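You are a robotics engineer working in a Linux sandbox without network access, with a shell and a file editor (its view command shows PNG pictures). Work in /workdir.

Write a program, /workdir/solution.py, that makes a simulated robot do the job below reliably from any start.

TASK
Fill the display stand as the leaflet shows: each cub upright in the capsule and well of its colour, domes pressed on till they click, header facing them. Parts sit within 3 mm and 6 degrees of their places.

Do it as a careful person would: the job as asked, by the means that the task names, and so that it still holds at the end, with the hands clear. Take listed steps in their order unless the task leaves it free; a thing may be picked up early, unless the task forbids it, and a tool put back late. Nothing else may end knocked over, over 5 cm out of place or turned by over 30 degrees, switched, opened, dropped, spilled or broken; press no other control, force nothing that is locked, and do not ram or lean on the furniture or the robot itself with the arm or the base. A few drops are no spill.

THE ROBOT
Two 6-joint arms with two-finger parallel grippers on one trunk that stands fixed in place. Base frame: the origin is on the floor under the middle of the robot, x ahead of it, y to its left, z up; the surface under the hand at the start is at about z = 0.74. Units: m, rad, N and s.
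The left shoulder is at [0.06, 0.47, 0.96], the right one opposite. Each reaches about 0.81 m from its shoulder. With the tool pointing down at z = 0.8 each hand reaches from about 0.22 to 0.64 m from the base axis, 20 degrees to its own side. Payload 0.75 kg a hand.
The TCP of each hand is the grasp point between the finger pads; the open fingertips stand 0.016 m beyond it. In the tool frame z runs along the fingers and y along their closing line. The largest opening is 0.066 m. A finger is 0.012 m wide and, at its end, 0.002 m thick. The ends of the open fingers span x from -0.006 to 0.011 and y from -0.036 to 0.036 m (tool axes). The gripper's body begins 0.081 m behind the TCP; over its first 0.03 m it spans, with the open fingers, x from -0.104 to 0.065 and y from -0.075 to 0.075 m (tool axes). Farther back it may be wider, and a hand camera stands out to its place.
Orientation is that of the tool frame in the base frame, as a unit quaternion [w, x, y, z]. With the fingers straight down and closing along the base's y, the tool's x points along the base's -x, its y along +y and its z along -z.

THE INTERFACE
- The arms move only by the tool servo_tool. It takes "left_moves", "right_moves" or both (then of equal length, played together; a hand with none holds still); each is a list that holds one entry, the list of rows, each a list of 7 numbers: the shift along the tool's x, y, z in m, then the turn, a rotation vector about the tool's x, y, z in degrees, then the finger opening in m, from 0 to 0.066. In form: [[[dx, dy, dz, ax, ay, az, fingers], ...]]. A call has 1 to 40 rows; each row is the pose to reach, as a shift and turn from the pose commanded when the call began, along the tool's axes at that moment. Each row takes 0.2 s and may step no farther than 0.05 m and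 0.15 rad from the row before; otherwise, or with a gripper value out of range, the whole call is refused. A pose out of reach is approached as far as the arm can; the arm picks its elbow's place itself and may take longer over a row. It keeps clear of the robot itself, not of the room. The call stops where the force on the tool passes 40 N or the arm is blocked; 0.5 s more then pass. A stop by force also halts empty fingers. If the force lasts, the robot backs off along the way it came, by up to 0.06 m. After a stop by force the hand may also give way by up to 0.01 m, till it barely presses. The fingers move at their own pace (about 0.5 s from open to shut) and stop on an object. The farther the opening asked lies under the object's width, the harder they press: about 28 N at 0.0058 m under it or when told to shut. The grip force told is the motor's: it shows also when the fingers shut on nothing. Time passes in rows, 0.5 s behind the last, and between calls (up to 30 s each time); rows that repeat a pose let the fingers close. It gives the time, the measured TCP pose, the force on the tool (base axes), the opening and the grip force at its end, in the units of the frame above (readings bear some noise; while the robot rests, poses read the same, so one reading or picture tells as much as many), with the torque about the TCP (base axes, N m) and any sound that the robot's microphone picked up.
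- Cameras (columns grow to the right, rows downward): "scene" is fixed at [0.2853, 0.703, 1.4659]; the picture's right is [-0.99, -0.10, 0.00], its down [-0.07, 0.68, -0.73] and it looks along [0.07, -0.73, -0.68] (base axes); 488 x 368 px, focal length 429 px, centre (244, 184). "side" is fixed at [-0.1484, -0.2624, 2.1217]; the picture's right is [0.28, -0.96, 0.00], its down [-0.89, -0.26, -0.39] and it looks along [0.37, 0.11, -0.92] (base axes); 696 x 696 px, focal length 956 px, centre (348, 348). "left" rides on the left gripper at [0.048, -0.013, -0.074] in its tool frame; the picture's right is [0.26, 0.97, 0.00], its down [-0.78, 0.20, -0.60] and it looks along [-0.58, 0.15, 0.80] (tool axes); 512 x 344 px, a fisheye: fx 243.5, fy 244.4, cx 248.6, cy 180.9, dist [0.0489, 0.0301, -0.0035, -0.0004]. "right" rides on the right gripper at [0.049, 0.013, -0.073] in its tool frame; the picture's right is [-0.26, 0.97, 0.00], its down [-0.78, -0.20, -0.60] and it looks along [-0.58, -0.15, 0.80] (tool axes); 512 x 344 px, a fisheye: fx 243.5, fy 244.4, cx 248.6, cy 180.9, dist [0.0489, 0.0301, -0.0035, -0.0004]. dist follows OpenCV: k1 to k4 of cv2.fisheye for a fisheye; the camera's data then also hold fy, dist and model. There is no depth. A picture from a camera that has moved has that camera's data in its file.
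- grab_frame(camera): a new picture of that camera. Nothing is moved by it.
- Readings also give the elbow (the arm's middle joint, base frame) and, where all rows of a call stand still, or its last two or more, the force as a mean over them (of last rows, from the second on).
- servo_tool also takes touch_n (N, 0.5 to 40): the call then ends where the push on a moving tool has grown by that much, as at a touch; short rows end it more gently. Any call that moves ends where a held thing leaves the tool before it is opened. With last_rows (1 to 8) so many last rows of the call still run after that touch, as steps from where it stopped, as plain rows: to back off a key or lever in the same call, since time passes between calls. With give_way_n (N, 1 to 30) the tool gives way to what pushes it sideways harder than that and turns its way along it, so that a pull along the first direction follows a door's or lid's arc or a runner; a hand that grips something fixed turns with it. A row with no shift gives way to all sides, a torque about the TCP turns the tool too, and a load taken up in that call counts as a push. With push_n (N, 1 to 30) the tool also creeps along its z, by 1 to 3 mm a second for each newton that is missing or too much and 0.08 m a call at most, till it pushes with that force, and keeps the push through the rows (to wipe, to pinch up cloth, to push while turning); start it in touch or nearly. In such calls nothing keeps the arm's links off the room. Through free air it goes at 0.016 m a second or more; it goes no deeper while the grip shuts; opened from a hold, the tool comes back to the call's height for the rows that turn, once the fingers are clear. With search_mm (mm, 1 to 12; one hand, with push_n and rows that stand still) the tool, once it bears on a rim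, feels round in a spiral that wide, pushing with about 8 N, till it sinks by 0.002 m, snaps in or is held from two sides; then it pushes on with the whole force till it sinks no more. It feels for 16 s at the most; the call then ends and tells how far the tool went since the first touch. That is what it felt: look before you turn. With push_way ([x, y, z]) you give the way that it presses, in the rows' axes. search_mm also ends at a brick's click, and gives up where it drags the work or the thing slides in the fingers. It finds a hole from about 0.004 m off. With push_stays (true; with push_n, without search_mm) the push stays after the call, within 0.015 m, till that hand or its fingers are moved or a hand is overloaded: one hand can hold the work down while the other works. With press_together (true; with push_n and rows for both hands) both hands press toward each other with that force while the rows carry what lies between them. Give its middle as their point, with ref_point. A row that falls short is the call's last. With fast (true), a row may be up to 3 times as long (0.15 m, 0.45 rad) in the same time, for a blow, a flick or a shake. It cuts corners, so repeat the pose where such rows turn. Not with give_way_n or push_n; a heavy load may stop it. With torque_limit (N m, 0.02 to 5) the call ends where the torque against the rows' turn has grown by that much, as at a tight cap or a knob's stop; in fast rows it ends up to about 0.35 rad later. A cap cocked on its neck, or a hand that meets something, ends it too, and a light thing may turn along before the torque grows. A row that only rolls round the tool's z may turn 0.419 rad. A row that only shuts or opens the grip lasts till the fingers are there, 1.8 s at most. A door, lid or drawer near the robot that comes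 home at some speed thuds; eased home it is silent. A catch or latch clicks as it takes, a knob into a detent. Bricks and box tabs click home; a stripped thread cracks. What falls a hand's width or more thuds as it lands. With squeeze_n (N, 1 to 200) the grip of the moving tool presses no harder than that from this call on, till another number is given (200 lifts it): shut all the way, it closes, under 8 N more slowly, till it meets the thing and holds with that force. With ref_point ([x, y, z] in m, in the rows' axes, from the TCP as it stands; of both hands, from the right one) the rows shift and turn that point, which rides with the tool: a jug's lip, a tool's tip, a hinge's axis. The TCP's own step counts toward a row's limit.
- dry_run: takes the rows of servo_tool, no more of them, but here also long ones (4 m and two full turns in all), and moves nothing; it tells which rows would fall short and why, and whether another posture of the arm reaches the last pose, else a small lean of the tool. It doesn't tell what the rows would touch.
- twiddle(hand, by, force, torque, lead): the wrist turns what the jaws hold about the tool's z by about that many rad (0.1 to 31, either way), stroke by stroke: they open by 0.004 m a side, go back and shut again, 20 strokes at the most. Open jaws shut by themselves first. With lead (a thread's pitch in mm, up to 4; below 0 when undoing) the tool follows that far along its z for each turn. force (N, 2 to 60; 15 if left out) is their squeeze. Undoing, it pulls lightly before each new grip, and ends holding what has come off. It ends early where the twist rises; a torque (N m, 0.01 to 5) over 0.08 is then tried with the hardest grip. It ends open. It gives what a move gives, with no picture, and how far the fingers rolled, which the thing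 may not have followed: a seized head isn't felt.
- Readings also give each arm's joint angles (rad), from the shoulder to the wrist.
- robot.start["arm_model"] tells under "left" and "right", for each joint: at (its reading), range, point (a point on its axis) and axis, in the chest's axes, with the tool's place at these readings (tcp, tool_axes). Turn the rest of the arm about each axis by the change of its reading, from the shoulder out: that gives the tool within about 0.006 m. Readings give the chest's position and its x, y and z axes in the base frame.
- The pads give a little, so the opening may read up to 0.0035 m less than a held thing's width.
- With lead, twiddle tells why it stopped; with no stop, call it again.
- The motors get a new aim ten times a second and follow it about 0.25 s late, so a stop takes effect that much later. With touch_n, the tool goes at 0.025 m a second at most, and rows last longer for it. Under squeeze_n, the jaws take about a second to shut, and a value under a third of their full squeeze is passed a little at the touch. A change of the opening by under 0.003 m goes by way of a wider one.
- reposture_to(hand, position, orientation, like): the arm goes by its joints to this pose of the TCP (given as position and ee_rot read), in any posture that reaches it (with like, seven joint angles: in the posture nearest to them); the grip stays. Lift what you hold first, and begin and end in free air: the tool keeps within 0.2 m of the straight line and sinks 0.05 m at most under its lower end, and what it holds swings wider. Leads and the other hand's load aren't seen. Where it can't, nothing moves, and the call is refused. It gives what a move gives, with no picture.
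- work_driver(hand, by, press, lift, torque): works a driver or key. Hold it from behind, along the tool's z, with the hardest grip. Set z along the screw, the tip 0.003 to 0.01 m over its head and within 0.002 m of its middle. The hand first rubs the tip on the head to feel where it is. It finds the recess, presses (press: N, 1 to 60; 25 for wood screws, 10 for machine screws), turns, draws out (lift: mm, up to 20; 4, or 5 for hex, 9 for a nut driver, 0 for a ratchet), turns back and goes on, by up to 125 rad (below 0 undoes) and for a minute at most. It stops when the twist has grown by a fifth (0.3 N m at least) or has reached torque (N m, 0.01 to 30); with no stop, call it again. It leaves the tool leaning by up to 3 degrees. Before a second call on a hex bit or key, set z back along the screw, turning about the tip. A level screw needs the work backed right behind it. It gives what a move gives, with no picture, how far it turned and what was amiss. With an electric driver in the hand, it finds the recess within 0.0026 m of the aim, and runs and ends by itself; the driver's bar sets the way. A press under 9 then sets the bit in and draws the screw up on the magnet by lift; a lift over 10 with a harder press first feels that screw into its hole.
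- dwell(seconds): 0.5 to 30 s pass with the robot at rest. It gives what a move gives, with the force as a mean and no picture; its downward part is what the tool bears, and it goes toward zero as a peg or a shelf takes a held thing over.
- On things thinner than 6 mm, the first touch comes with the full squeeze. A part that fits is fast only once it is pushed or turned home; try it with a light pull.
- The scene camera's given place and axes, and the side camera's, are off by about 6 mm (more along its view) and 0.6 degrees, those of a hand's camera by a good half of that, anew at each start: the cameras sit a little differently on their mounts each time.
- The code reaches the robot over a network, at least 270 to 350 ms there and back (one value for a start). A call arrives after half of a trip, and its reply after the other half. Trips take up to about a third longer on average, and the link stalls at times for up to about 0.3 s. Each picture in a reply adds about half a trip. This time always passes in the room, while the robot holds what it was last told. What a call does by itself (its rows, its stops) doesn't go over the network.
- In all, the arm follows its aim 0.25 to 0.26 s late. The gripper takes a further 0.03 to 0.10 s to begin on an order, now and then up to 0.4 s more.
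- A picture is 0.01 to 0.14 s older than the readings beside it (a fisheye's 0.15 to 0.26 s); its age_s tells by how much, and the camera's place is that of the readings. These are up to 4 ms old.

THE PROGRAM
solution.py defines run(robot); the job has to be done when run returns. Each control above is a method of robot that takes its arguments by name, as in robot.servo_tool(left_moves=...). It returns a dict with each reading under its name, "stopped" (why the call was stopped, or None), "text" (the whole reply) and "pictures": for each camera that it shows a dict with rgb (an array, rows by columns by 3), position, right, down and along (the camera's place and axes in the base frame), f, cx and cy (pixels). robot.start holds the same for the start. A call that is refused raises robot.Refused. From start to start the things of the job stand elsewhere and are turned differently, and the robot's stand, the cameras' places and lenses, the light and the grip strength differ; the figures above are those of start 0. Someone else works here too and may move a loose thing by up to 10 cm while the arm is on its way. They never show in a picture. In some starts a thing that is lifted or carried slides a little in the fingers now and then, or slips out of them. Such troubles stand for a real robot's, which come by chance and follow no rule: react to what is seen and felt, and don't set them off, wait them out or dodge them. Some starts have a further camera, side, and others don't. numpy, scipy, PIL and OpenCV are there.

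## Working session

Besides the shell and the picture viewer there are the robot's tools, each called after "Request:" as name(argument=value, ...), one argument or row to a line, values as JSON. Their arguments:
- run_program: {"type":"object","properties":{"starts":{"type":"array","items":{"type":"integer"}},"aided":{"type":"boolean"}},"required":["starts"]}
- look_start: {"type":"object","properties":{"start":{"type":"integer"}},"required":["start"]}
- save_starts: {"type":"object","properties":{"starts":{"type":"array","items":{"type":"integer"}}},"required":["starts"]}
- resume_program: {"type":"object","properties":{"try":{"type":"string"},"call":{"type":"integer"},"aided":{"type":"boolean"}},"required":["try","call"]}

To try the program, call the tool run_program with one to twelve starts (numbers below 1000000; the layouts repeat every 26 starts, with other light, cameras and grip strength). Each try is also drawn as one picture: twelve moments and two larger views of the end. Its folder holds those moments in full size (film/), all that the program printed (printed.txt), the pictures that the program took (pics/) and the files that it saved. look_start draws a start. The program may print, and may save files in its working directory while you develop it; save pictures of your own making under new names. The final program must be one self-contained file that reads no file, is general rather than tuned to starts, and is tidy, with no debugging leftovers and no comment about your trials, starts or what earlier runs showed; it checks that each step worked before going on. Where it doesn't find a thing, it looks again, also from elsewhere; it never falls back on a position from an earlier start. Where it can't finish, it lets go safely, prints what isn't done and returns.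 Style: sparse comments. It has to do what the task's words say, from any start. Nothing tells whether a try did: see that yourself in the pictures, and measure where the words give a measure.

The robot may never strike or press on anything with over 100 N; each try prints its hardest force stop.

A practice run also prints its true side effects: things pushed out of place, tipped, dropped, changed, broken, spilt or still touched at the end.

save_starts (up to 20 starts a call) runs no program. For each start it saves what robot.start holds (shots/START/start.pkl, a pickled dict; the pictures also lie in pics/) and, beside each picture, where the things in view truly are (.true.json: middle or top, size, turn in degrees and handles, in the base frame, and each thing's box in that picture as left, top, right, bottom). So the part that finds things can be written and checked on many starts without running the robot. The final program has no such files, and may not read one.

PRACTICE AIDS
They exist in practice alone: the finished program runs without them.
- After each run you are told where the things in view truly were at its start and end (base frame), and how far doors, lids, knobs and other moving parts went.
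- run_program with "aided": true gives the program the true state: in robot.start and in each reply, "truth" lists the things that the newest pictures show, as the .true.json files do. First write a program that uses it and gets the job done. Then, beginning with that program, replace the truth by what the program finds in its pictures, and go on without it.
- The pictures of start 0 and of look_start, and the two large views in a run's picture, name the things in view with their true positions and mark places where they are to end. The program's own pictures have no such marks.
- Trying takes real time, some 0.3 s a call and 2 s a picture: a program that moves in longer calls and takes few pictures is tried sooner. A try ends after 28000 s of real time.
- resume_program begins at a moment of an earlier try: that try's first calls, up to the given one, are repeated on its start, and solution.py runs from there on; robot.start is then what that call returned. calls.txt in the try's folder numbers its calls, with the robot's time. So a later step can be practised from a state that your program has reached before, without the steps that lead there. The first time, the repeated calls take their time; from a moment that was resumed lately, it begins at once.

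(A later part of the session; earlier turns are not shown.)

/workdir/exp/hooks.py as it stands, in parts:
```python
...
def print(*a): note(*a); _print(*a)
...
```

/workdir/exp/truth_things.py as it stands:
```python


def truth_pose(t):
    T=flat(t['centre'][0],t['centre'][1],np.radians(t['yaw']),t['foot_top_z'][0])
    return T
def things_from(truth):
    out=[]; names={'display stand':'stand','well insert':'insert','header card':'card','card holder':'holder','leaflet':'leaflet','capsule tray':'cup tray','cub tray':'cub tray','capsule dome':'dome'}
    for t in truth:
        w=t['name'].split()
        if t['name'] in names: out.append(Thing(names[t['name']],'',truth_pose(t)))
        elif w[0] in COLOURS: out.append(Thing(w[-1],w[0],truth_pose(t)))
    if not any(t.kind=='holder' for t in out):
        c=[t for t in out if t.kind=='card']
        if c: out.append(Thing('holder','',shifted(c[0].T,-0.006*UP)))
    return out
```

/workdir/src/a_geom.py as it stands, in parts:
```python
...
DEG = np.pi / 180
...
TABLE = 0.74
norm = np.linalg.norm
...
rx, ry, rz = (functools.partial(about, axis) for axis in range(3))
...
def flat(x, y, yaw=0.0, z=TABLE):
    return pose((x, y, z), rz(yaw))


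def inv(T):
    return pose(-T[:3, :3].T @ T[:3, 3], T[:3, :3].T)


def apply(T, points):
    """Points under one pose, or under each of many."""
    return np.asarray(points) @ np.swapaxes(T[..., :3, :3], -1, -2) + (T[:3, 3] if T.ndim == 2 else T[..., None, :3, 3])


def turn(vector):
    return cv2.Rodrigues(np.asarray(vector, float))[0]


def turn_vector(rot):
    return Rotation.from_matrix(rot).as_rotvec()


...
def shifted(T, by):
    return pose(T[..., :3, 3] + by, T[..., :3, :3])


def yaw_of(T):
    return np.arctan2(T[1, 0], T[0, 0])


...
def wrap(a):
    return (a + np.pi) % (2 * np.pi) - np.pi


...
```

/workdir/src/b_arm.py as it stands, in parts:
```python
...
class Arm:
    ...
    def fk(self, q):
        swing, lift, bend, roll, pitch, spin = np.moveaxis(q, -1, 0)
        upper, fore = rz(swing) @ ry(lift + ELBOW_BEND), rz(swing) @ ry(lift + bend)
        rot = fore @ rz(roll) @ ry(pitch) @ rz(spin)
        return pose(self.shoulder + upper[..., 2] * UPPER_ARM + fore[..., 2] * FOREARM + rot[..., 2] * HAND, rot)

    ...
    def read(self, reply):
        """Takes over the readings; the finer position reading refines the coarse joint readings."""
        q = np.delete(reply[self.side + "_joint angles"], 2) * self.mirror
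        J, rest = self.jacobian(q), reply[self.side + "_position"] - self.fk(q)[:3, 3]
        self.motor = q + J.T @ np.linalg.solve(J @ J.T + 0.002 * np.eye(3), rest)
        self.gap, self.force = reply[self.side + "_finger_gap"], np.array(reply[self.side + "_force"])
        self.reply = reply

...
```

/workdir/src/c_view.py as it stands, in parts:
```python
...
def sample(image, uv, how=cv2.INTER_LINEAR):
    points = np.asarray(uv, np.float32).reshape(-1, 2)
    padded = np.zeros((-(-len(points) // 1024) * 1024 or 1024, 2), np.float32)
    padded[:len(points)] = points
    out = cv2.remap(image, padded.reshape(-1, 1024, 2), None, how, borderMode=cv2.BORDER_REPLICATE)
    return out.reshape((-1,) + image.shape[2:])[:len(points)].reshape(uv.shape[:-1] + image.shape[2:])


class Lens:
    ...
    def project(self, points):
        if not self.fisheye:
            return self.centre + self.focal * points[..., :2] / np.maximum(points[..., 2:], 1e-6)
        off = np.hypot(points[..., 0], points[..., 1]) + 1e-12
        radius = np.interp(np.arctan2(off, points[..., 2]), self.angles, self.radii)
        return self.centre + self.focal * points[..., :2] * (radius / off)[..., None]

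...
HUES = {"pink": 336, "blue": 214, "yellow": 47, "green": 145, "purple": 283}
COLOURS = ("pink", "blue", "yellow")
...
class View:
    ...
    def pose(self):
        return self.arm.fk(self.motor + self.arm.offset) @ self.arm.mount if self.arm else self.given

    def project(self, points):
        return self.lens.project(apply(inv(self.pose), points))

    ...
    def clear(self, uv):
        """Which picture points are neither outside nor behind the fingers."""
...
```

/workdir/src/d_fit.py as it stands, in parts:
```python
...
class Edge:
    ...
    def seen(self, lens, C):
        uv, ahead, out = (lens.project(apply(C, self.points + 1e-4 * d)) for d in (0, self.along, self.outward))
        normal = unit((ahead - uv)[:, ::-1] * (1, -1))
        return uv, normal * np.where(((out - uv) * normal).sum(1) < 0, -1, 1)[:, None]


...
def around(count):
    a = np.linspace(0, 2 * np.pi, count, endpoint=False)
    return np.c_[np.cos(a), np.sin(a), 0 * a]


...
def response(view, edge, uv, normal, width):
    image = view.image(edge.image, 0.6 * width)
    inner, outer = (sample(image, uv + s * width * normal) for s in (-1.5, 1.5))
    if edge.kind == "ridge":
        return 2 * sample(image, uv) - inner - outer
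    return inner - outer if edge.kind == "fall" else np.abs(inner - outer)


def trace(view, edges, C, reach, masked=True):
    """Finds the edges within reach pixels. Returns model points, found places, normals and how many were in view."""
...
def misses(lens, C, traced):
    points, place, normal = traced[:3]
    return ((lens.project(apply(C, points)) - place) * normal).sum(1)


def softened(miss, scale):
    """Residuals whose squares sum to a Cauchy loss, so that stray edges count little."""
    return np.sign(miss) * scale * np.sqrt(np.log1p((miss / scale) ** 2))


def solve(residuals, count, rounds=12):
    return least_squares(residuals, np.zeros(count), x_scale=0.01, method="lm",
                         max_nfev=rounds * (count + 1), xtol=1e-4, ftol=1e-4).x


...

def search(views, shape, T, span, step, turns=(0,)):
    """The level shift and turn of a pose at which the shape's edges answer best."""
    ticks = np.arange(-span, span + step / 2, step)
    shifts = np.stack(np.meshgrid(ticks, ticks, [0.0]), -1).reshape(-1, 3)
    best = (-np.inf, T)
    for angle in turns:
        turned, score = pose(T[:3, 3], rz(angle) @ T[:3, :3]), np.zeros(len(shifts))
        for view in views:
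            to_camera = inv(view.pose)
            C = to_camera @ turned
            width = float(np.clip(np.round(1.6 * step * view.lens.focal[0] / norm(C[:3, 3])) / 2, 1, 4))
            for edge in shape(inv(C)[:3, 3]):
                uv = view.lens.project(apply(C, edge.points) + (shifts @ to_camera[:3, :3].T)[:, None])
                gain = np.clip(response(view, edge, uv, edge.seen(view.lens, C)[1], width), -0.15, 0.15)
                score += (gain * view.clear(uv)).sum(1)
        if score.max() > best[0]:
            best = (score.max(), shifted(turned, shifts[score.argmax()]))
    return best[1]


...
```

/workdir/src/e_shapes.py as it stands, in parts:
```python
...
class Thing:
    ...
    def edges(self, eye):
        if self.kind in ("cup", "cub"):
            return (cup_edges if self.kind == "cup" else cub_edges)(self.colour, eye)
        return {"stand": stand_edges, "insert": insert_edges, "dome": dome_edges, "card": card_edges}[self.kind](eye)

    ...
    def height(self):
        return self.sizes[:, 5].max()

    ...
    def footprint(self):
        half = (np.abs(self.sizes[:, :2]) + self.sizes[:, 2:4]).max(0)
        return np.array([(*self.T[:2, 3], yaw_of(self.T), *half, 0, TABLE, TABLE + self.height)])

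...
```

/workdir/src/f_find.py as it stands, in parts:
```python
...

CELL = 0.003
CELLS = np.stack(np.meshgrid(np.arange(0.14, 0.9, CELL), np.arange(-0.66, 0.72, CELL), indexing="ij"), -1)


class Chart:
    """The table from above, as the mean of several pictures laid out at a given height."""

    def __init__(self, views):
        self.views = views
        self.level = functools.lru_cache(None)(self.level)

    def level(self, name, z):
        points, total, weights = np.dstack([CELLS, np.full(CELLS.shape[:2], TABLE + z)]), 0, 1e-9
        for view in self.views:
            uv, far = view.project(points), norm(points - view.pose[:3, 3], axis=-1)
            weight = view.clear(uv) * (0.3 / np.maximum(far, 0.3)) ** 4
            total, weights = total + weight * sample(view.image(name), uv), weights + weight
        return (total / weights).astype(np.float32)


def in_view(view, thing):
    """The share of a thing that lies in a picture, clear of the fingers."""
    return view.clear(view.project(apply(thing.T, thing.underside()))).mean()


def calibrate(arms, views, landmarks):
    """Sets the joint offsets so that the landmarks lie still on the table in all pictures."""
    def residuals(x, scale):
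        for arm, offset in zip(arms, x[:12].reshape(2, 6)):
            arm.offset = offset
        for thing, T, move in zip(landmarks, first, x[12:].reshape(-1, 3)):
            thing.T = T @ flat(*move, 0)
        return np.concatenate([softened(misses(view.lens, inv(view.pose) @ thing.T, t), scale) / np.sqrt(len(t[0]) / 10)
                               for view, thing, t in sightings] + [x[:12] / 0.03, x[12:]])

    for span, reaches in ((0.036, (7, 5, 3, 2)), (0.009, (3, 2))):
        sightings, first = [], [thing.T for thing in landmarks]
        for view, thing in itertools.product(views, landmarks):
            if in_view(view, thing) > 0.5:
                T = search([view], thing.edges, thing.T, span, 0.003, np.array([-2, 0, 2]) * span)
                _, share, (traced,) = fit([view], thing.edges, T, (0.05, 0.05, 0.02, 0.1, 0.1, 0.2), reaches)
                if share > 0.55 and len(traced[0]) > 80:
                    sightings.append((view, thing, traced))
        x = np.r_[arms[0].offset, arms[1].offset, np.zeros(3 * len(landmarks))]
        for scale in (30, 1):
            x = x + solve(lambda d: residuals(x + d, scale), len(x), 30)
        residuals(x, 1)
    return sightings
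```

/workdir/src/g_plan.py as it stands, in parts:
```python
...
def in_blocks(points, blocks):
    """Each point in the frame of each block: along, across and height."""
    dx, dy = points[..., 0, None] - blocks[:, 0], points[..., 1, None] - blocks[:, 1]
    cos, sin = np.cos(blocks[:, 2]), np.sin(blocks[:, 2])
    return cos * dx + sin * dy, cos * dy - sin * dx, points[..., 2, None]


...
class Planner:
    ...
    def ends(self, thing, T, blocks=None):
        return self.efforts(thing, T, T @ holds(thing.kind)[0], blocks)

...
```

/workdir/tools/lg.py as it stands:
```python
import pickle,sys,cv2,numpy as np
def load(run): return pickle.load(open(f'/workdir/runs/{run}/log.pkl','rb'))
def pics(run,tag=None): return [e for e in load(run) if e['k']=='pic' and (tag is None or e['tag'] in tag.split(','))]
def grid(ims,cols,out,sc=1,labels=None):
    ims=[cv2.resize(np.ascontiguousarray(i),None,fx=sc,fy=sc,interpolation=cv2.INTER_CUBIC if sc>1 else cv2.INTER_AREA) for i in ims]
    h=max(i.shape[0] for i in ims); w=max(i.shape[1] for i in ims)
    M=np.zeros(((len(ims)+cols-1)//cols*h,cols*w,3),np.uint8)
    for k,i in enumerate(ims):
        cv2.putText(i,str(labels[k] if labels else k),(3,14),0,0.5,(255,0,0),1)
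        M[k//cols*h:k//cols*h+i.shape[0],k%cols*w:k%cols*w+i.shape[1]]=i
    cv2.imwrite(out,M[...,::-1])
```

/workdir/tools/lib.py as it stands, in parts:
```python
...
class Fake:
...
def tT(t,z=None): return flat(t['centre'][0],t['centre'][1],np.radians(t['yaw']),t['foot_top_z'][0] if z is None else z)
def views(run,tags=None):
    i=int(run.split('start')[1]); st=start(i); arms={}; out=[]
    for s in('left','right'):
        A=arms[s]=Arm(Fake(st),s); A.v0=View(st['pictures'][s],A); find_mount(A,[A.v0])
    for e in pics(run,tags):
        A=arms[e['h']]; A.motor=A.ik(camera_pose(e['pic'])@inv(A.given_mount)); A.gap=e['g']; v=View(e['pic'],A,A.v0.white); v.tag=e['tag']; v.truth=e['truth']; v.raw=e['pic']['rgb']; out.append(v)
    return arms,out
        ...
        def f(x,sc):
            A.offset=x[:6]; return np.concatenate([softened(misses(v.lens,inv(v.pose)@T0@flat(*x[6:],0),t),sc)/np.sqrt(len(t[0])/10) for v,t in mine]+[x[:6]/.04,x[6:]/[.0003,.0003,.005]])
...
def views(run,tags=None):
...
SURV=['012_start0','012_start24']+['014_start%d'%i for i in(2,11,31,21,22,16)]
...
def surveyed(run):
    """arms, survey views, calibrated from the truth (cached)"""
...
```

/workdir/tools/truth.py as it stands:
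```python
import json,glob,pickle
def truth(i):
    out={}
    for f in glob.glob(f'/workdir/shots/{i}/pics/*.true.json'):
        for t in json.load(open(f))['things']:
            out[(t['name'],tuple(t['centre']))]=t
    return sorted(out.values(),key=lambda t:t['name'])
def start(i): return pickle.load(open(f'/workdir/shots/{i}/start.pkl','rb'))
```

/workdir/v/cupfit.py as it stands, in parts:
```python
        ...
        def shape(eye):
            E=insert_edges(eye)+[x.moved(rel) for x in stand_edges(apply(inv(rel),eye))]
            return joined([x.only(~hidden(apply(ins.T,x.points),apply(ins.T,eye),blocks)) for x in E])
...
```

View /workdir/v/a.png

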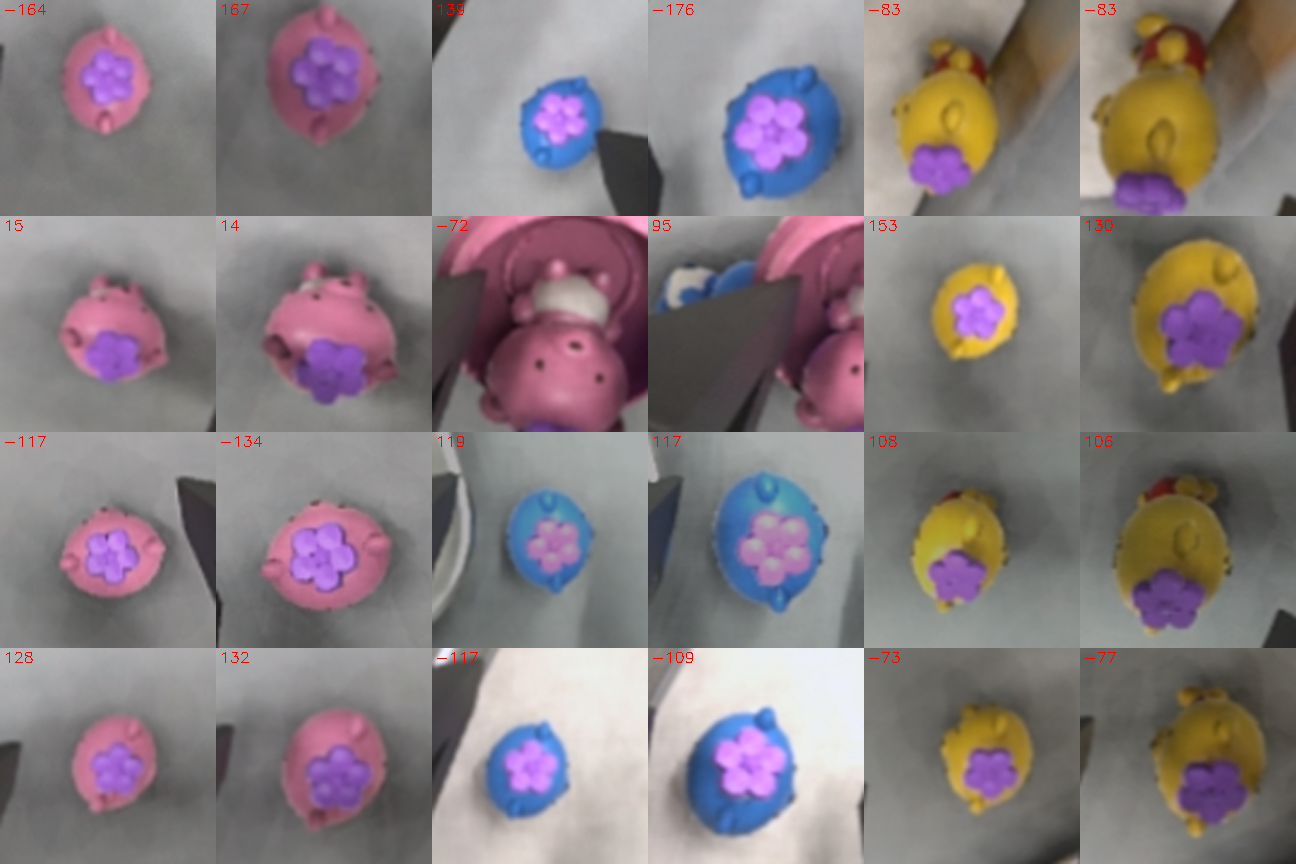

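```bash
cd /workdir && export OMP_NUM_THREADS=1 && python3 - <<'EOF'
s=open('src/f_find.py').read()
old=s[s.index('class Chart:'):s.index('def in_view')]
new='''def patch(image, z, weight, length, width=None, x=0, y=0):
    """A disc or rectangle, in mm, over which an image laid out at height z counts for or against a thing."""
    return (image, z / 1000, weight, *(0.001 * np.array((x, y, 0, 0, length) if width is None else (x, y, length, width, 0))))


def frame(image, z, weight, length, width, thick):
    return ([patch(image, z, weight / 4, thick, width, x=s * length) for s in (-1, 1)]
            + [patch(image, z, weight / 4, length, thick, y=s * width) for s in (-1, 1)])


def spot(image, z, inner, outer, x=0):
    share = 1 / (1 - (inner / outer) ** 2)
    return [patch(image, z, share, inner, x=x), patch(image, z, -share, outer, x=x)]


def pattern(thing):
    colour = thing.colour
    return {
        "stand": [patch("green", 10, 1, 105, 40)] + frame("green", 10, -1, 122, 57, 6),
        "insert": [part for k, name in enumerate(COLOURS) for part in spot(name, 10, 13, 45, 68 * (k - 1))],
        "cup": spot(colour, 16, 23, 36),
        "cub": spot(colour, 26, 12, 26) + spot("purple", 36, 7, 22),
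        "dome": spot("glass", 16, 23, 34),
        "cup tray": [patch("dark", 4, 0.5, 85, 120)] + frame("light", 16, 1, 97, 132, 3) + frame("dark", 10, 0.5, 87, 122, 4),
        "cub tray": frame("light", 16, 1, 92, 52, 3) + frame("dark", 4, 1, 102, 62, 4),
        "card": [patch("green", 26, 1, 95, 5), patch("yellow", 86, 1, 95, 5), patch("green", 26, -1, 95, 8, y=-24),
                 patch("yellow", 86, -1, 95, 8, y=-24)],
        "leaflet": [patch("light", 0, 1, 205, 6, y=-90), patch("light", 0, -1, 205, 6, y=-103)],
    }[thing.kind]


class Chart:
    """The table from above, as the mean of several pictures laid out at a given height."""

    def __init__(self, views):
        self.views = views
        self.level, self.layout = functools.lru_cache(None)(self.level), functools.lru_cache(3)(self.layout)

    def layout(self, z):
        points, laid = np.dstack([CELLS, np.full(CELLS.shape[:2], TABLE + z)]), []
        for view in self.views:
            uv, far = view.project(points), norm(points - view.pose[:3, 3], axis=-1)
            laid.append((uv.astype(np.float32), (view.clear(uv) * (0.3 / np.maximum(far, 0.3)) ** 4).astype(np.float32)))
        return laid

    def level(self, name, z):
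        total, weights = 0, 1e-9
        for view, (uv, weight) in zip(self.views, self.layout(z)):
            image = np.minimum(4 * view.image(name), 1) if name in HUES else view.image(name)
            total, weights = total + weight * sample(image, uv), weights + weight
        usual = np.median((total / weights)[weights > 0.02])
        return ((total + 0.005 * usual) / (weights + 0.005)).astype(np.float32)

    def scores(self, patches, yaw):
        half = int(max(np.hypot(abs(x) + length, abs(y) + width) + radius
                       for _, _, _, x, y, length, width, radius in patches) / CELL) + 2
        grid = np.moveaxis(np.mgrid[-half:half + 1, -half:half + 1], 0, -1) * CELL @ rz(yaw)[:2, :2]
        kernels = {}
        for name, z, weight, x, y, length, width, radius in patches:
            beyond = np.abs(grid - (x, y)) - (length, width)
            beyond = norm(beyond, axis=-1) - radius if radius else beyond.max(-1)
            mask = np.clip(0.5 - beyond / CELL, 0, 1)
            kernels[name, z] = kernels.get((name, z), 0) + weight * mask / mask.sum()
        return sum(cv2.filter2D(self.level(*key), -1, kernel.astype(np.float32), borderType=cv2.BORDER_REPLICATE)
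                   for key, kernel in kernels.items())

    def matches(self, thing, allowed, count):
        """The likeliest poses of a thing in the allowed cells, with their scores."""
        yaws = {"insert": (0, 360, 5), "stand": (0, 180, 5), "card": (-140, -39, 3), "leaflet": (-120, -59, 2),
                "cup tray": (0, 180, 3), "cub tray": (0, 180, 3)}.get(thing.kind, (1,))
        yaws = np.arange(*yaws) * DEG
        scores = np.array([self.scores(pattern(thing), yaw) for yaw in yaws])
        best, found = np.where(allowed, scores.max(0), -np.inf), []
        for _ in range(count):
            cell = np.unravel_index(best.argmax(), best.shape)
            found.append((best[cell], flat(*CELLS[cell], yaws[scores[:, cell[0], cell[1]].argmax()])))
            best[norm(CELLS - CELLS[cell], axis=-1) < 0.035] = -np.inf
        return found


'''
open('src/f_find.py','w').write(s.replace(old,new))
EOF
cat > v/det1.py <<'EOF'
exec(open('/workdir/tools/lib.py').read())
exec(open('/workdir/exp/truth_things.py').read())
import time
kinds=sys.argv[1].split(','); raw=len(sys.argv)>2
for run in SURV:
    arms,V=surveyed(run); i=int(run.split('start')[1]); t=time.time()
    if raw:
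        for a in arms: a.offset=np.zeros(6)
    C=Chart(V); TT=things_from(truth(i)); line=run[4:]+' '
    done=set()
    for th in TT:
        if th.kind not in kinds or str(th) in done: continue
        done.add(str(th)); same=[o for o in TT if str(o)==str(th)]
        allowed=np.ones(CELLS.shape[:2],bool)
        if th.reach<0.03:
            for o in TT:
                if o.kind in('insert','stand','leaflet','holder') or (th.kind!='cup' and o.kind=='cup') or (th.kind=='dome' and o.kind=='cub'):
                    x,y,_=in_blocks(np.dstack([CELLS,CELLS[...,0]]),o.footprint()); f=o.footprint()[0]
                    allowed&=(np.maximum(np.abs(x[...,0])-f[3],np.abs(y[...,0])-f[4])>0.01)
        M=C.matches(th,allowed,len(same)+3); line+='| '+(th.colour[:1]+th.kind)+' '
        false=False
        for s,T in M:
            o=min(same,key=lambda o:norm((o.T-T)[:2,3])); d=norm((o.T-T)[:2,3])
            if d<0.03: line+='%.2f(%d%s) '%(s,d*1000,'' if th.reach<0.03 else ',%d'%np.degrees(wrap(2*(yaw_of(T)-yaw_of(o.T)))/2))
            elif not false: line+='x%.2f '%s+('@%d,%d '%tuple(T[:2,3]*100) if T is M[0][1] else ''); false=True
    print(line,'%.0fs'%(time.time()-t))
EOF
python3 v/det1.py stand,insert raw > v/o1.txt & python3 v/det1.py cup,cub,dome > v/o2.txt; wait; cat v/o1.txt v/o2.txt;  python3 v/det1.py "cup tray,cub tray,card,leaflet"
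```

```text
start0 | stand 0.74(12,0) x0.52 0.50(23,0) | insert 1.49(12,0) x1.28  9s
start24 | stand 0.86(10,-1) x0.60 | insert 1.51(4,0) x1.01  10s
start2 | stand 0.77(17,0) 0.60(20,0) x0.59 | insert 1.34(19,-4) x1.28  10s
start11 | stand 0.81(18,-1) x0.54 0.42(29,19) | insert x1.20 @28,-20 1.17(16,-6)  10s
start31 | stand 0.79(14,0) 0.59(29,0) x0.55 | insert 1.43(11,-2) x0.84  10s
start21 | stand 0.84(15,1) x0.62 0.58(21,1) | insert 1.66(14,2) x1.00  10s
start22 | stand 0.68(11,4) 0.53(29,0) x0.48 0.42(25,24) | insert 1.32(9,2) x0.86  9s
start16 | stand 0.64(22,0) 0.58(18,4) x0.46 | insert x1.38 @44,65 1.00(11,4)  9s
start18 | stand 0.67(16,-4) x0.61 | insert 1.37(22,0) x1.32  9s
start15 | stand 0.71(10,0) x0.63 | insert 1.18(18,-3) x0.96  9s
start0 | bcup 0.74(3) x0.31 | bcub 1.21(4) x0.69 | dome x0.15 @41,-51 | pcup 0.69(2) x0.45 | pcub 1.18(5) x0.69 | ycup x0.60 @39,60 0.59(3) | ycub x0.70 @32,15 0.54(10)  3s
start24 | bcup 0.75(9) x0.27 | bcub 0.79(10) x0.53 | dome x0.12 @24,-29 | pcup 0.73(10) x0.45 | pcub 1.02(12) x0.74 | ycup 0.65(6) x0.49 | ycub 0.78(12) x0.68  4s
start2 | bcup 0.70(2) x0.25 | bcub 1.20(3) x0.70 | dome x0.17 @24,-51 | pcup 0.77(1) x0.40 | pcub 1.18(3) x0.70 | ycup 0.62(1) x0.61 | ycub 0.94(3) x0.70  4s
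start11 | bcup 0.60(8) x0.25 0.11(29) | bcub 1.17(2) x0.71 | dome x0.12 @20,15 | pcup 0.79(7) x0.46 | pcub 1.25(3) x0.71 | ycup 0.60(5) x0.56 | ycub 1.04(2) x0.72  3s
start31 | bcup 0.63(7) x0.26 | bcub 1.16(2) x0.67 | dome x0.16 @61,-47 | pcup 0.69(6) x0.47 | pcub 1.18(6) x0.70 | ycup 0.57(3) x0.54 | ycub 0.81(1) x0.67  3s
start21 | bcup 0.69(7) x0.24 | bcub 1.14(7) x0.63 | dome x0.16 @22,-58 | pcup 0.78(5) x0.45 | pcub 1.20(8) x0.73 | ycup 0.65(8) x0.58 | ycub 0.97(8) x0.65  4s
start22 | bcup 0.62(2) x0.31 | bcub 1.16(3) x0.73 | dome x0.17 @29,-46 | pcup 0.77(1) x0.47 | pcub 1.30(1) x0.66 | ycup 0.63(2) x0.60 | ycub 0.85(3) x0.75  3s
start16 | bcup 0.71(7) x0.30 | bcub 0.98(5) x0.67 | dome x0.13 @33,-51 | pcup 0.74(4) x0.43 | pcub 1.20(2) x0.70 | ycup 0.70(4) x0.56 | ycub 1.04(6) x0.66  3s
start18 | bcup 0.72(11) x0.24 | bcub 1.18(8) x0.71 | dome x0.12 @22,-51 | pcup 0.62(14) x0.45 | pcub 1.27(3) x0.70 | ycup 0.64(13) x0.60 | ycub 0.90(3) x0.71  2s
start15 | bcup 0.61(3) x0.37 | bcub 1.24(3) x0.71 | dome x0.12 @21,-41 | pcup 0.70(3) x0.43 | pcub 1.24(4) x0.70 | ycup 0.63(4) x0.60 | ycub 1.04(2) x0.71  3s
start0 | cup tray 0.34(2,0) x0.24 | cub tray x0.29 @32,-47 | card 0.90(13,2) x0.80 0.78(25,-1)  13s
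start24 | cup tray 0.30(8,1) x0.19 | cub tray x0.30 @28,-38 | card 0.90(18,1) x0.87  14s
start2 | cup tray 0.32(2,-1) x0.22 | cub tray x0.29 @32,-48 | card 0.95(5,1) x0.90 | leaflet x0.57 @32,0  15s
start11 | cup tray 0.34(8,0) x0.22 | cub tray x0.27 @29,-43 | card 0.97(7,1) x0.85 | leaflet x0.32 @28,71  15s
start31 | cup tray 0.28(6,0) x0.19 | cub tray x0.28 @28,-39 | card 0.82(9,1) x0.77  14s
start21 | cup tray 0.30(9,0) x0.21 | cub tray x0.24 @32,-53 | card 0.97(12,-2) x0.89  14s
start22 | cup tray 0.30(1,0) x0.22 | cub tray x0.38 @37,-43 | card 1.03(7,2) x0.90  13s
start16 | cup tray 0.39(7,0) x0.26 | cub tray x0.26 @27,-47 | card 0.82(7,0) x0.72 | leaflet x0.52 @27,0  14s
start18 | cup tray 0.36(11,0) x0.23 | cub tray x0.21 @31,-47 | card x0.92 @37,-4 0.90(6,1) | leaflet x0.34 @28,5  14s
start15 | cup tray 0.35(2,0) x0.23 | cub tray x0.26 @30,-38 | card 1.02(8,2) x0.91 | leaflet x0.41 @27,4  14s
```

```bash
cd /workdir && export OMP_NUM_THREADS=1 && cat > v/ch2.py <<'EOF'
exec(open('/workdir/tools/lib.py').read())
exec(open('/workdir/exp/truth_things.py').read())
ims=[]
for run in sys.argv[1:]:
    arms,V=surveyed(run); C=Chart(V); i=int(run.split('start')[1])
    for v in V:
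        for k in range(3): v.cache['c%d'%k,0]=v.rgb[...,k].copy()
    im=np.dstack([C.level('c%d'%k,.016) for k in range(3)])
    ims.append(np.clip(im*170,0,255).astype(np.uint8)[::-1,::-1])
    g=C.level('glass',.016); ims.append(np.dstack([np.clip((g-.8)*500,0,255).astype(np.uint8)]*3)[::-1,::-1])
    g=C.scores(pattern(Thing('dome')),0); ims.append(np.dstack([np.clip(g*1200+60,0,255).astype(np.uint8)]*3)[::-1,::-1])
grid([cv2.resize(i,None,fx=1.15,fy=1.15) for i in ims],3,'v/a.png',1,['']*len(ims))
EOF
python3 v/ch2.py 012_start0 014_start11 014_start2
```

```text
(no output)
```

View /workdir/v/a.png

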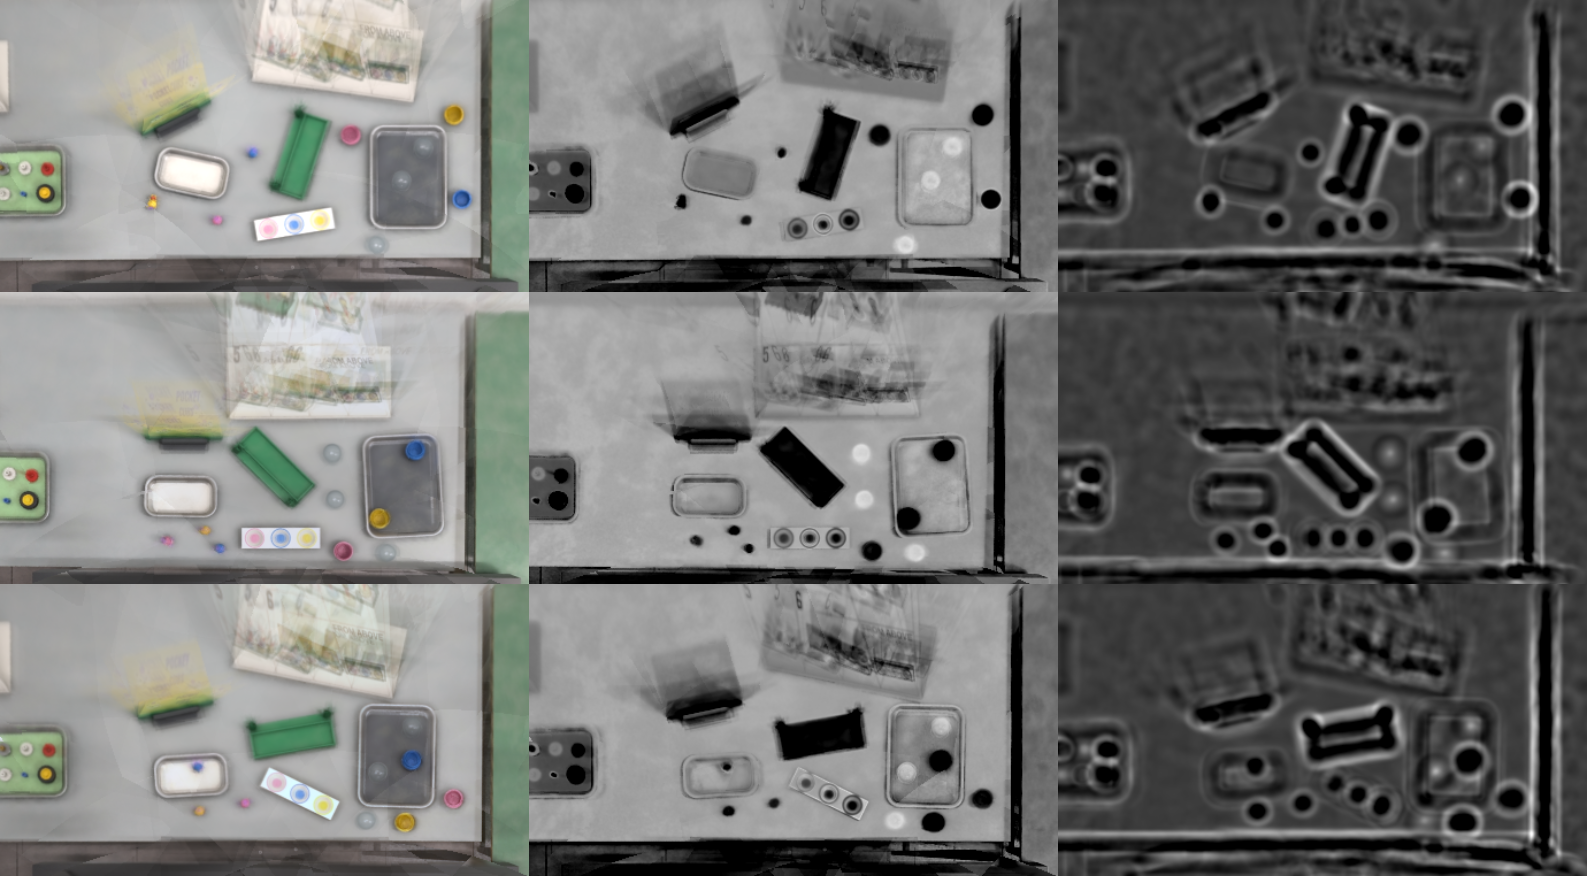

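```bash
cd /workdir && export OMP_NUM_THREADS=1 && python3 - <<'EOF'
s=open('src/f_find.py').read()
old=s[s.index('def patch('):s.index('def in_view')]
new='''def spot(image, z, inner, outer, contrast, x=0):
    """Tests that an image laid out at height z is stronger at an inner point than at an outer one, all in mm."""
    return [(image, z, contrast, inner * way + (x, 0), outer * way + (x, 0)) for way in around(12)[:, :2]]


def border(image, z, half, inner, outer, contrast):
    """The same tests along a rectangle's sides, at two distances outside it."""
    tests = []
    for axis, side in itertools.product((0, 1), (-1, 1)):
        out, along = side * np.eye(2)[axis], np.eye(2)[1 - axis]
        for s in np.linspace(-1, 1, 2 + int(half[1 - axis] / 20)) * (half[1 - axis] - 24):
            tests.append((image, z, contrast, *(s * along + (half[axis] + d) * out for d in (inner, outer))))
    return tests


def strip(image, z, half, inner, outer, contrast):
    """The same tests across a line along x, and past its ends."""
    return ([(image, z, contrast, (x, inner), (x, outer)) for x in np.linspace(8 - half, half - 8, 12)]
            + [(image, z, contrast, (s * (half - d), inner), (s * (half + d), inner)) for s in (-1, 1) for d in (6, 12, 20)])


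def pattern(thing):
    """The tests for a thing, and the turns at which to try them."""
    return {
        "stand": (border("green", 10, (110, 44), -12, 12, 0.8), range(0, 180, 4)),
        "insert": ([test for k, name in enumerate(COLOURS) for test in spot(name, 8, 3, 42, 0.25, 68 * (k - 1))]
                   + border("light", 14, (102, 27), -6, 12, 0.15), range(0, 360, 5)),
        "cup": (spot(thing.colour, 16, 18, 33, 0.7), [0]),
        "cub": (spot(thing.colour, 24, 6, 21, 0.7) + spot("purple", 34, 0, 15, 0.5), [0]),
        "dome": (spot("glass", 16, 16, 33, 0.05), [0]),
        "cup tray": (border("dark", 6, (100, 135), -18, 12, 0.25) + border("light", 14, (100, 135), -5, -15, 0.15),
                     range(0, 180, 2)),
        "cub tray": (border("light", 4, (95, 55), -24, -9, 0.25) + border("light", 8, (95, 55), 12, 0, 0.15),
                     range(0, 180, 3)),
        "card": (strip("green", 28, 100, 0, -21, 0.7) + strip("yellow", 100, 100, 0, 24, 0.5)
                 + strip("dark", 16, 60, -12, -39, 0.3), range(-140, -39, 2)),
        "leaflet": (strip("light", 2, 210, -87, -102, 0.06) + strip("glass", 2, 210, -87, -105, -0.05), range(-120, -59, 1)),
    }[thing.kind]


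class Chart:
    """The table from above, as the mean of several pictures laid out at a given height."""

    def __init__(self, views):
        self.views = views
        self.level, self.layout = functools.lru_cache(None)(self.level), functools.lru_cache(2)(self.layout)

    def layout(self, z):
        points, laid = np.dstack([CELLS, np.full(CELLS.shape[:2], TABLE + z / 1000)]), []
        for view in self.views:
            uv, far = view.project(points), norm(points - view.pose[:3, 3], axis=-1)
            laid.append((uv.astype(np.float32), (view.clear(uv) * (0.3 / np.maximum(far, 0.3)) ** 4).astype(np.float32)))
        return laid

    def level(self, name, z):
        total, weights = 0, 1e-9
        for view, (uv, weight) in zip(self.views, self.layout(z)):
            image = np.minimum(4 * view.image(name), 1) if name in HUES else view.image(name)
            total, weights = total + weight * sample(image, uv), weights + weight
        usual = np.median((total / weights)[weights > 0.02])
        level = cv2.GaussianBlur((total + 0.005 * usual) / (weights + 0.005), (0, 0), 0.7)
        return np.pad(level.astype(np.float32), MARGIN, "edge")

    def scores(self, tests, yaw):
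        total = 0
        for name, z, contrast, *points in tests:
            inner, outer = (self.level(name, z)[i:, j:][:CELLS.shape[0], :CELLS.shape[1]] for i, j in
                            MARGIN + np.round(points @ rz(-yaw)[:2, :2] / 1000 / CELL).astype(int))
            total += np.clip((inner - outer) / contrast, -1, 1)
        return total / len(tests)

    def matches(self, thing, allowed, count):
        """The likeliest poses of a thing in the allowed cells, with their scores."""
        tests, turns = pattern(thing)
        scores = np.array([self.scores(tests, yaw * DEG) for yaw in turns])
        best, found = np.where(allowed, cv2.GaussianBlur(scores.max(0), (0, 0), 1), -np.inf), []
        for _ in range(count):
            cell = np.unravel_index(best.argmax(), best.shape)
            found.append((best[cell], flat(*CELLS[cell], turns[scores[:, cell[0], cell[1]].argmax()] * DEG)))
            best[norm(CELLS - CELLS[cell], axis=-1) < 0.035] = -np.inf
        return found


'''
s=s.replace(old,new).replace("CELL = 0.003\n","CELL, MARGIN = 0.003, 90\n")
open('src/f_find.py','w').write(s)
s=open('v/det1.py').read()
s=s.replace("things_from(truth(i))","things_from(alltruth(run))").replace("-f[4])>0.01)","-f[4])>0.01+o.sizes[0,4])")
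open('v/det1.py','w').write(s)
open('tools/lib.py','a').write('''def alltruth(run):
    """truth at the start, from the shots and the survey pictures"""
    i=int(run.split('start')[1]); seen={}
    for e in load(run):
        if e['k']=='pic' and e['tag'] not in('survey','park'): break
        for t in (e.get('truth') or (e['start'].get('truth',[]) if e['k']=='start' else [])): seen[t['name'],tuple(t['centre'])]=t
    if i<40:
        for t in truth(i%26): seen.setdefault((t['name'],tuple(t['centre'])),t)
    out=[]
    for t in seen.values():
        if not any(o['name']==t['name'] and norm(np.subtract(o['centre'],t['centre']))<0.02 for o in out): out.append(t)
    return sorted(out,key=lambda t:t['name'])
''')
EOF
python3 v/det1.py stand,insert raw > v/o1.txt & python3 v/det1.py cup,cub,dome > v/o2.txt; wait; cat v/o1.txt v/o2.txt;  python3 v/det1.py "cup tray,cub tray,card,leaflet"
```

```text
start0 | stand 0.78(12,0) x0.42 0.41(23,0) | insert 0.98(14,5) x0.53  4s
start24 | stand 0.98(10,0) x0.56 | insert 0.95(6,0) x0.44  4s
start2 | stand 0.85(19,0) 0.57(17,0) x0.53 | insert 0.98(21,-4) x0.55  4s
start11 | stand 0.89(18,-2) x0.48 | insert 0.89(26,3) 0.57(15,3) x0.51  4s
start31 | stand 0.91(14,-2) 0.56(29,-2) x0.50 | insert 0.98(11,-2) x0.55  5s
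start21 | stand 0.95(15,0) x0.56 0.55(22,6) | insert 0.99(14,2) x0.52  5s
start22 | stand 0.71(14,-1) x0.43 | insert 0.99(10,2) x0.45  3s
start16 | stand 0.61(22,1) 0.52(18,1) x0.37 | insert 0.89(18,4) 0.85(22,-5) x0.57  3s
start18 | stand 0.73(26,2) 0.67(17,-9) x0.49 | insert 0.96(27,0) 0.72(9,5) x0.56  3s
start15 | stand 0.81(16,-3) 0.70(25,-3) x0.54 | insert 0.99(16,1) x0.50  3s
start0 | bcup 0.99(3) x0.32 | bcub 0.88(4) x0.46 | dome 0.99(4) 0.99(2) 0.96(1) x0.82 | pcup 0.99(2) x0.42 | pcub 0.83(2) x0.48 | ycup 0.97(3) x0.61 | ycub x0.47 @32,15 0.42(7)  4s
start24 | bcup 0.99(9) x0.31 | bcub 0.55(12) x0.44 | dome 1.00(8) 0.99(13) 0.99(5) x0.79 | pcup 0.99(10) x0.41 | pcub 0.83(12) x0.48 | ycup 0.98(8) x0.50 | ycub 0.61(12) x0.46  5s
start2 | bcup 0.99(3) x0.28 | bcub 0.87(3) x0.46 | dome 1.00(6) 0.99(2) 0.99(6) x0.83 | pcup 0.99(1) x0.39 | pcub 0.83(3) x0.49 | ycup 0.97(1) x0.65 | ycub 0.76(3) x0.46  5s
start11 | bcup 0.95(7) x0.29 | bcub 0.85(5) x0.46 | dome 1.00(9) 1.00(7) 1.00(8) x0.81 | pcup 0.99(7) x0.41 | pcub 0.90(3) x0.48 | ycup 0.96(8) x0.57 | ycub 0.82(2) x0.47  5s
start31 | bcup 0.98(9) x0.29 | bcub 0.87(2) x0.46 | dome 1.00(7) 1.00(6) 1.00(6) x0.82 | pcup 0.99(9) x0.44 | pcub 0.85(6) x0.47 | ycup 0.93(5) x0.55 | ycub 0.73(3) x0.46  5s
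start21 | bcup 0.99(7) x0.26 | bcub 0.84(7) x0.46 | dome 0.99(8) 0.99(8) 0.97(8) x0.83 | pcup 0.99(6) x0.39 | pcub 0.89(8) x0.49 | ycup 0.98(8) x0.63 | ycub 0.81(7) x0.46  5s
start22 | bcup 0.97(2) x0.36 | bcub 0.86(3) x0.45 | dome 1.00(3) 1.00(3) 0.98(1) x0.82 | pcup 0.99(1) x0.45 | pcub 0.87(1) x0.47 | ycup 0.97(4) x0.63 | ycub 0.73(3) x0.47  3s
start16 | bcup 0.99(7) x0.33 | bcub 0.82(5) x0.46 | dome 1.00(10) 0.99(6) 0.98(8) x0.83 | pcup 0.99(4) x0.41 | pcub 0.86(2) x0.48 | ycup 0.99(4) x0.56 | ycub 0.80(3) x0.47  4s
start18 | bcup 0.99(11) x0.28 | bcub 0.85(8) x0.47 | dome 1.00(11) 0.99(7) 0.99(13) x0.82 | pcup 0.93(14) x0.41 | pcub 0.87(3) x0.48 | ycup 0.98(12) x0.61 | ycub 0.72(3) x0.47  3s
start15 | bcup 0.97(6) x0.36 | bcub 0.91(3) x0.46 | dome 1.00(1) 1.00(4) 1.00(5) x0.69 | pcup 0.99(3) x0.41 | pcub 0.83(4) x0.48 | ycup 0.98(1) x0.66 | ycub 0.82(2) x0.46  3s
start0 | cup tray 0.80(2,0) x0.58 | cub tray 0.78(14,0) x0.51 | card 0.78(7,2) x0.56  6s
start24 | cup tray 0.81(6,0) x0.57 | cub tray 0.84(12,0) x0.52 | card 0.80(15,1) x0.56 | leaflet 0.84(14,-1) x0.69 0.60(26,2)  8s
start2 | cup tray 0.79(2,0) x0.56 | cub tray 0.67(5,0) x0.49 | card 0.79(3,1) x0.56 | leaflet 0.89(6,-1) x0.61  7s
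start11 | cup tray 0.82(8,-1) x0.58 | cub tray 0.82(2,-3) x0.49 | card 0.82(7,0) x0.58 | leaflet 0.82(8,-1) x0.56  8s
start31 | cup tray 0.85(5,-1) x0.56 | cub tray 0.72(5,0) x0.48 | card 0.73(3,1) x0.55 | leaflet 0.91(9,0) x0.58  8s
start21 | cup tray 0.74(9,0) x0.58 | cub tray 0.79(10,0) x0.58 | card 0.80(10,0) x0.56 | leaflet 0.56(8,-1) x0.55  7s
start22 | cup tray 0.83(1,0) x0.60 | cub tray 0.78(4,-1) x0.54 | card 0.83(7,2) x0.56  6s
start16 | cup tray 0.82(7,0) x0.59 | cub tray 0.72(10,-1) x0.53 | card 0.78(7,0) x0.54 | leaflet 0.97(1,-2) x0.69  7s
start18 | cup tray 0.82(11,1) x0.59 | cub tray 0.75(5,-1) x0.49 | card 0.80(3,1) x0.55 | leaflet 0.94(14,1) x0.67  7s
start15 | cup tray 0.86(5,1) x0.53 | cub tray 0.85(5,0) x0.50 | card 0.82(9,1) x0.59 | leaflet 0.91(8,1) x0.64  7s
```

```bash
cd /workdir && export OMP_NUM_THREADS=1 && python3 - <<'EOF'
s=open('src/d_fit.py').read()
old=s[s.index('def search('):]
new='''def search(view, shape, poses, span):
    """Shifts each pose on the level to where the shape's edges answer best. Returns them, the best first."""
    step = max(0.0015, span / 12)
    ticks = np.arange(-span, span + step / 2, step)
    shifts, to_camera, found = np.stack(np.meshgrid(ticks, ticks, [0.0]), -1).reshape(-1, 3), inv(view.pose), []
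    for T in poses:
        C, score = to_camera @ T, np.zeros(len(shifts))
        width = float(np.clip(np.round(1.6 * step * view.lens.focal[0] / norm(C[:3, 3])) / 2, 1, 4))
        for edge in shape(inv(C)[:3, 3]):
            uv = view.lens.project(apply(C, edge.points) + (shifts @ to_camera[:3, :3].T)[:, None])
            gain = np.clip(response(view, edge, uv, edge.seen(view.lens, C)[1], width), -0.15, 0.15)
            score += (gain * view.clear(uv)).sum(1)
        found.append((score.max(), shifted(T, shifts[score.argmax()])))
    return [T for _, T in sorted(found, key=lambda item: -item[0])]


def prior(shift, rotation, axes=np.eye(3)):
    """Weights for a pose that is expected within so many mm along, and degrees about, three axes."""
    return np.kron(np.eye(2), axes.T) / np.r_[0.001 * np.array(shift), DEG * np.array(rotation)][:, None]


def fit(views, shape, T, weights, reaches=(5, 3, 2), anchor=None):
    """Refines a pose on the edges, held to anchor by weights.
    Returns the pose, the share of the edges in view that fit, and the traced edges."""
    anchor, cameras = T if anchor is None else anchor, [inv(view.pose) for view in views]

    def moved(x):
        return pose(T[:3, 3] + x[:3], turn(x[3:]) @ T[:3, :3])

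    def residuals(x):
        return np.concatenate([softened(misses(view.lens, C @ moved(x), t), reach / 4)
                               for view, C, t in zip(views, cameras, traced)] + [0.7 * weights @ apart(moved(x), anchor)])

    for reach in reaches:
        traced = [trace(view, shape(inv(C @ T)[:3, 3]), C @ T, reach) for view, C in zip(views, cameras)]
        T = moved(solve(residuals, 6))
    hits = sum(np.exp(-misses(view.lens, C @ T, t) ** 2).sum() for view, C, t in zip(views, cameras, traced))
    return T, hits / max(sum(t[3] for t in traced), 20), traced
'''
open('src/d_fit.py','w').write(s.replace(old,new))
s=open('src/a_geom.py').read()
s=s.replace('''def yaw_of(T):''','''def apart(T, other):
    """The shift and the turn from another pose to this one, in base axes."""
    return np.r_[T[:3, 3] - other[:3, 3], turn_vector(T[:3, :3] @ other[:3, :3].T)]


def turned(T, angles):
    """A pose turned on the spot by each of some angles, in degrees."""
    return pose(T[:3, 3], rz(np.array(angles) * DEG) @ T[:3, :3])


def yaw_of(T):''')
open('src/a_geom.py','w').write(s)
s=open('src/f_find.py').read()
s=s.replace('''                T = search([view], thing.edges, thing.T, span, 0.003, np.array([-2, 0, 2]) * span)
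                _, share, (traced,) = fit([view], thing.edges, T, (0.05, 0.05, 0.02, 0.1, 0.1, 0.2), reaches)
                if share > 0.55 and len(traced[0]) > 80:
''','''                _, share, (traced,) = sight(view, thing.edges, thing.T, span, reaches)
                if share > 0.5 and len(traced[0]) > 80:
''').replace('''def calibrate(''','''def sight(view, shape, T, span=0.036, reaches=(7, 5, 3, 2)):
    """Fits a large shape to a picture whose own place is in doubt."""
    T = search(view, shape, turned(T, np.array([-110, 0, 110]) * span), span)[0]
    return fit([view], shape, T, prior((50, 50, 20), (6, 6, 12)), reaches)


def calibrate(''')
open('src/f_find.py','w').write(s)
EOF
cat > v/cubs2.py <<'EOF'
exec(open('/workdir/tools/lib.py').read())
import time
for run in ['015_start18','016_start15','016_start24','016_start2']:
    L=load(run); arms,V=views(run); P=[e for e in L if e['k']=='pic']
    for col in COLOURS:
        n=0
        for e,v in zip(P,V):
            v.arm.offset=e['off']
            ts=[t for t in e['truth'] if t['name']==col+' cub']
            if ts and e['tag']=='pick' and e['held'] is None and ts[0]['tilt']<3:
                c=np.array(ts[0]['centre']); d=norm(c-v.pose[:3,3])
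                if d<0.16 and norm(c[:2]-v.arm.fk(v.motor+v.arm.offset)[:2,3])<0.04 and n<2:
                    n+=1; T0=tT(ts[0]); th=Thing('cub',col); t=time.time()
                    R=[fit([v],th.edges,T,prior((10,10,3),(1,1,10)))[:2] for T in search(v,th.edges,turned(T0,np.arange(5,365,15)),0.018)[:5]]
                    R.sort(key=lambda r:-r[1])
                    er=[np.degrees(wrap(yaw_of(T)-yaw_of(T0))) for T,q in R]
                    oth=[(round(a),round(q,2)) for a,(T,q) in zip(er,R) if abs(a-er[0])>20][:1]
                    print(run[4:],col,'d%d'%(d*1000),'yaw %.1f q %.2f dz %.1f'%(er[0],R[0][1],(R[0][0]-T0)[2,3]*1000),oth,'%.1fs'%(time.time()-t))
EOF
python3 v/cubs2.py
```

```text
start18 pink d148 yaw 0.8 q 0.92 dz 1.9 [(-179, np.float64(0.55))] 0.8s
start18 pink d116 yaw 0.6 q 0.90 dz 0.1 [(144, np.float64(0.53))] 0.7s
start18 blue d158 yaw 1.1 q 0.95 dz -3.8 [(-180, np.float64(0.61))] 0.7s
start18 blue d111 yaw 0.2 q 0.94 dz -2.3 [(145, np.float64(0.5))] 0.9s
start18 yellow d129 yaw -1.5 q 0.76 dz -0.5 [(-75, np.float64(0.39))] 0.8s
start18 yellow d102 yaw -0.9 q 0.77 dz -0.9 [(-171, np.float64(0.47))] 0.8s
start15 pink d144 yaw 0.3 q 0.86 dz 1.9 [(73, np.float64(0.54))] 0.7s
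start15 pink d113 yaw -0.3 q 0.80 dz -0.2 [(74, np.float64(0.49))] 0.8s
start15 blue d149 yaw 51.9 q 0.16 dz -0.3 [(-89, np.float64(0.16))] 0.7s
start15 yellow d156 yaw 0.8 q 0.83 dz -1.4 [(-150, np.float64(0.54))] 0.8s
start15 yellow d105 yaw 2.2 q 0.83 dz -0.9 [(149, np.float64(0.49))] 0.8s
start24 pink d152 yaw -0.9 q 0.95 dz 4.0 [(-147, np.float64(0.56))] 0.7s
start24 pink d123 yaw -0.5 q 0.91 dz 2.6 [(143, np.float64(0.57))] 0.8s
start24 blue d151 yaw -0.7 q 0.96 dz 1.1 [(143, np.float64(0.55))] 0.7s
start24 blue d114 yaw -1.2 q 0.91 dz 0.6 [(179, np.float64(0.51))] 0.8s
start24 yellow d144 yaw -0.1 q 0.75 dz 1.8 [(145, np.float64(0.57))] 0.9s
start24 yellow d115 yaw 1.2 q 0.75 dz 1.8 [(145, np.float64(0.52))] 0.9s
start2 pink d158 yaw -0.1 q 0.93 dz 3.6 [(179, np.float64(0.57))] 0.7s
start2 pink d127 yaw 0.3 q 0.92 dz 2.2 [(-180, np.float64(0.52))] 0.7s
start2 blue d153 yaw 1.0 q 0.94 dz -5.5 [(147, np.float64(0.6))] 0.8s
start2 blue d118 yaw 1.0 q 0.88 dz -3.4 [(-180, np.float64(0.53))] 0.7s
start2 yellow d150 yaw 0.2 q 0.76 dz -2.2 [(-179, np.float64(0.48))] 0.8s
start2 yellow d118 yaw 0.5 q 0.74 dz -1.8 [(-67, np.float64(0.44))] 0.7s
```

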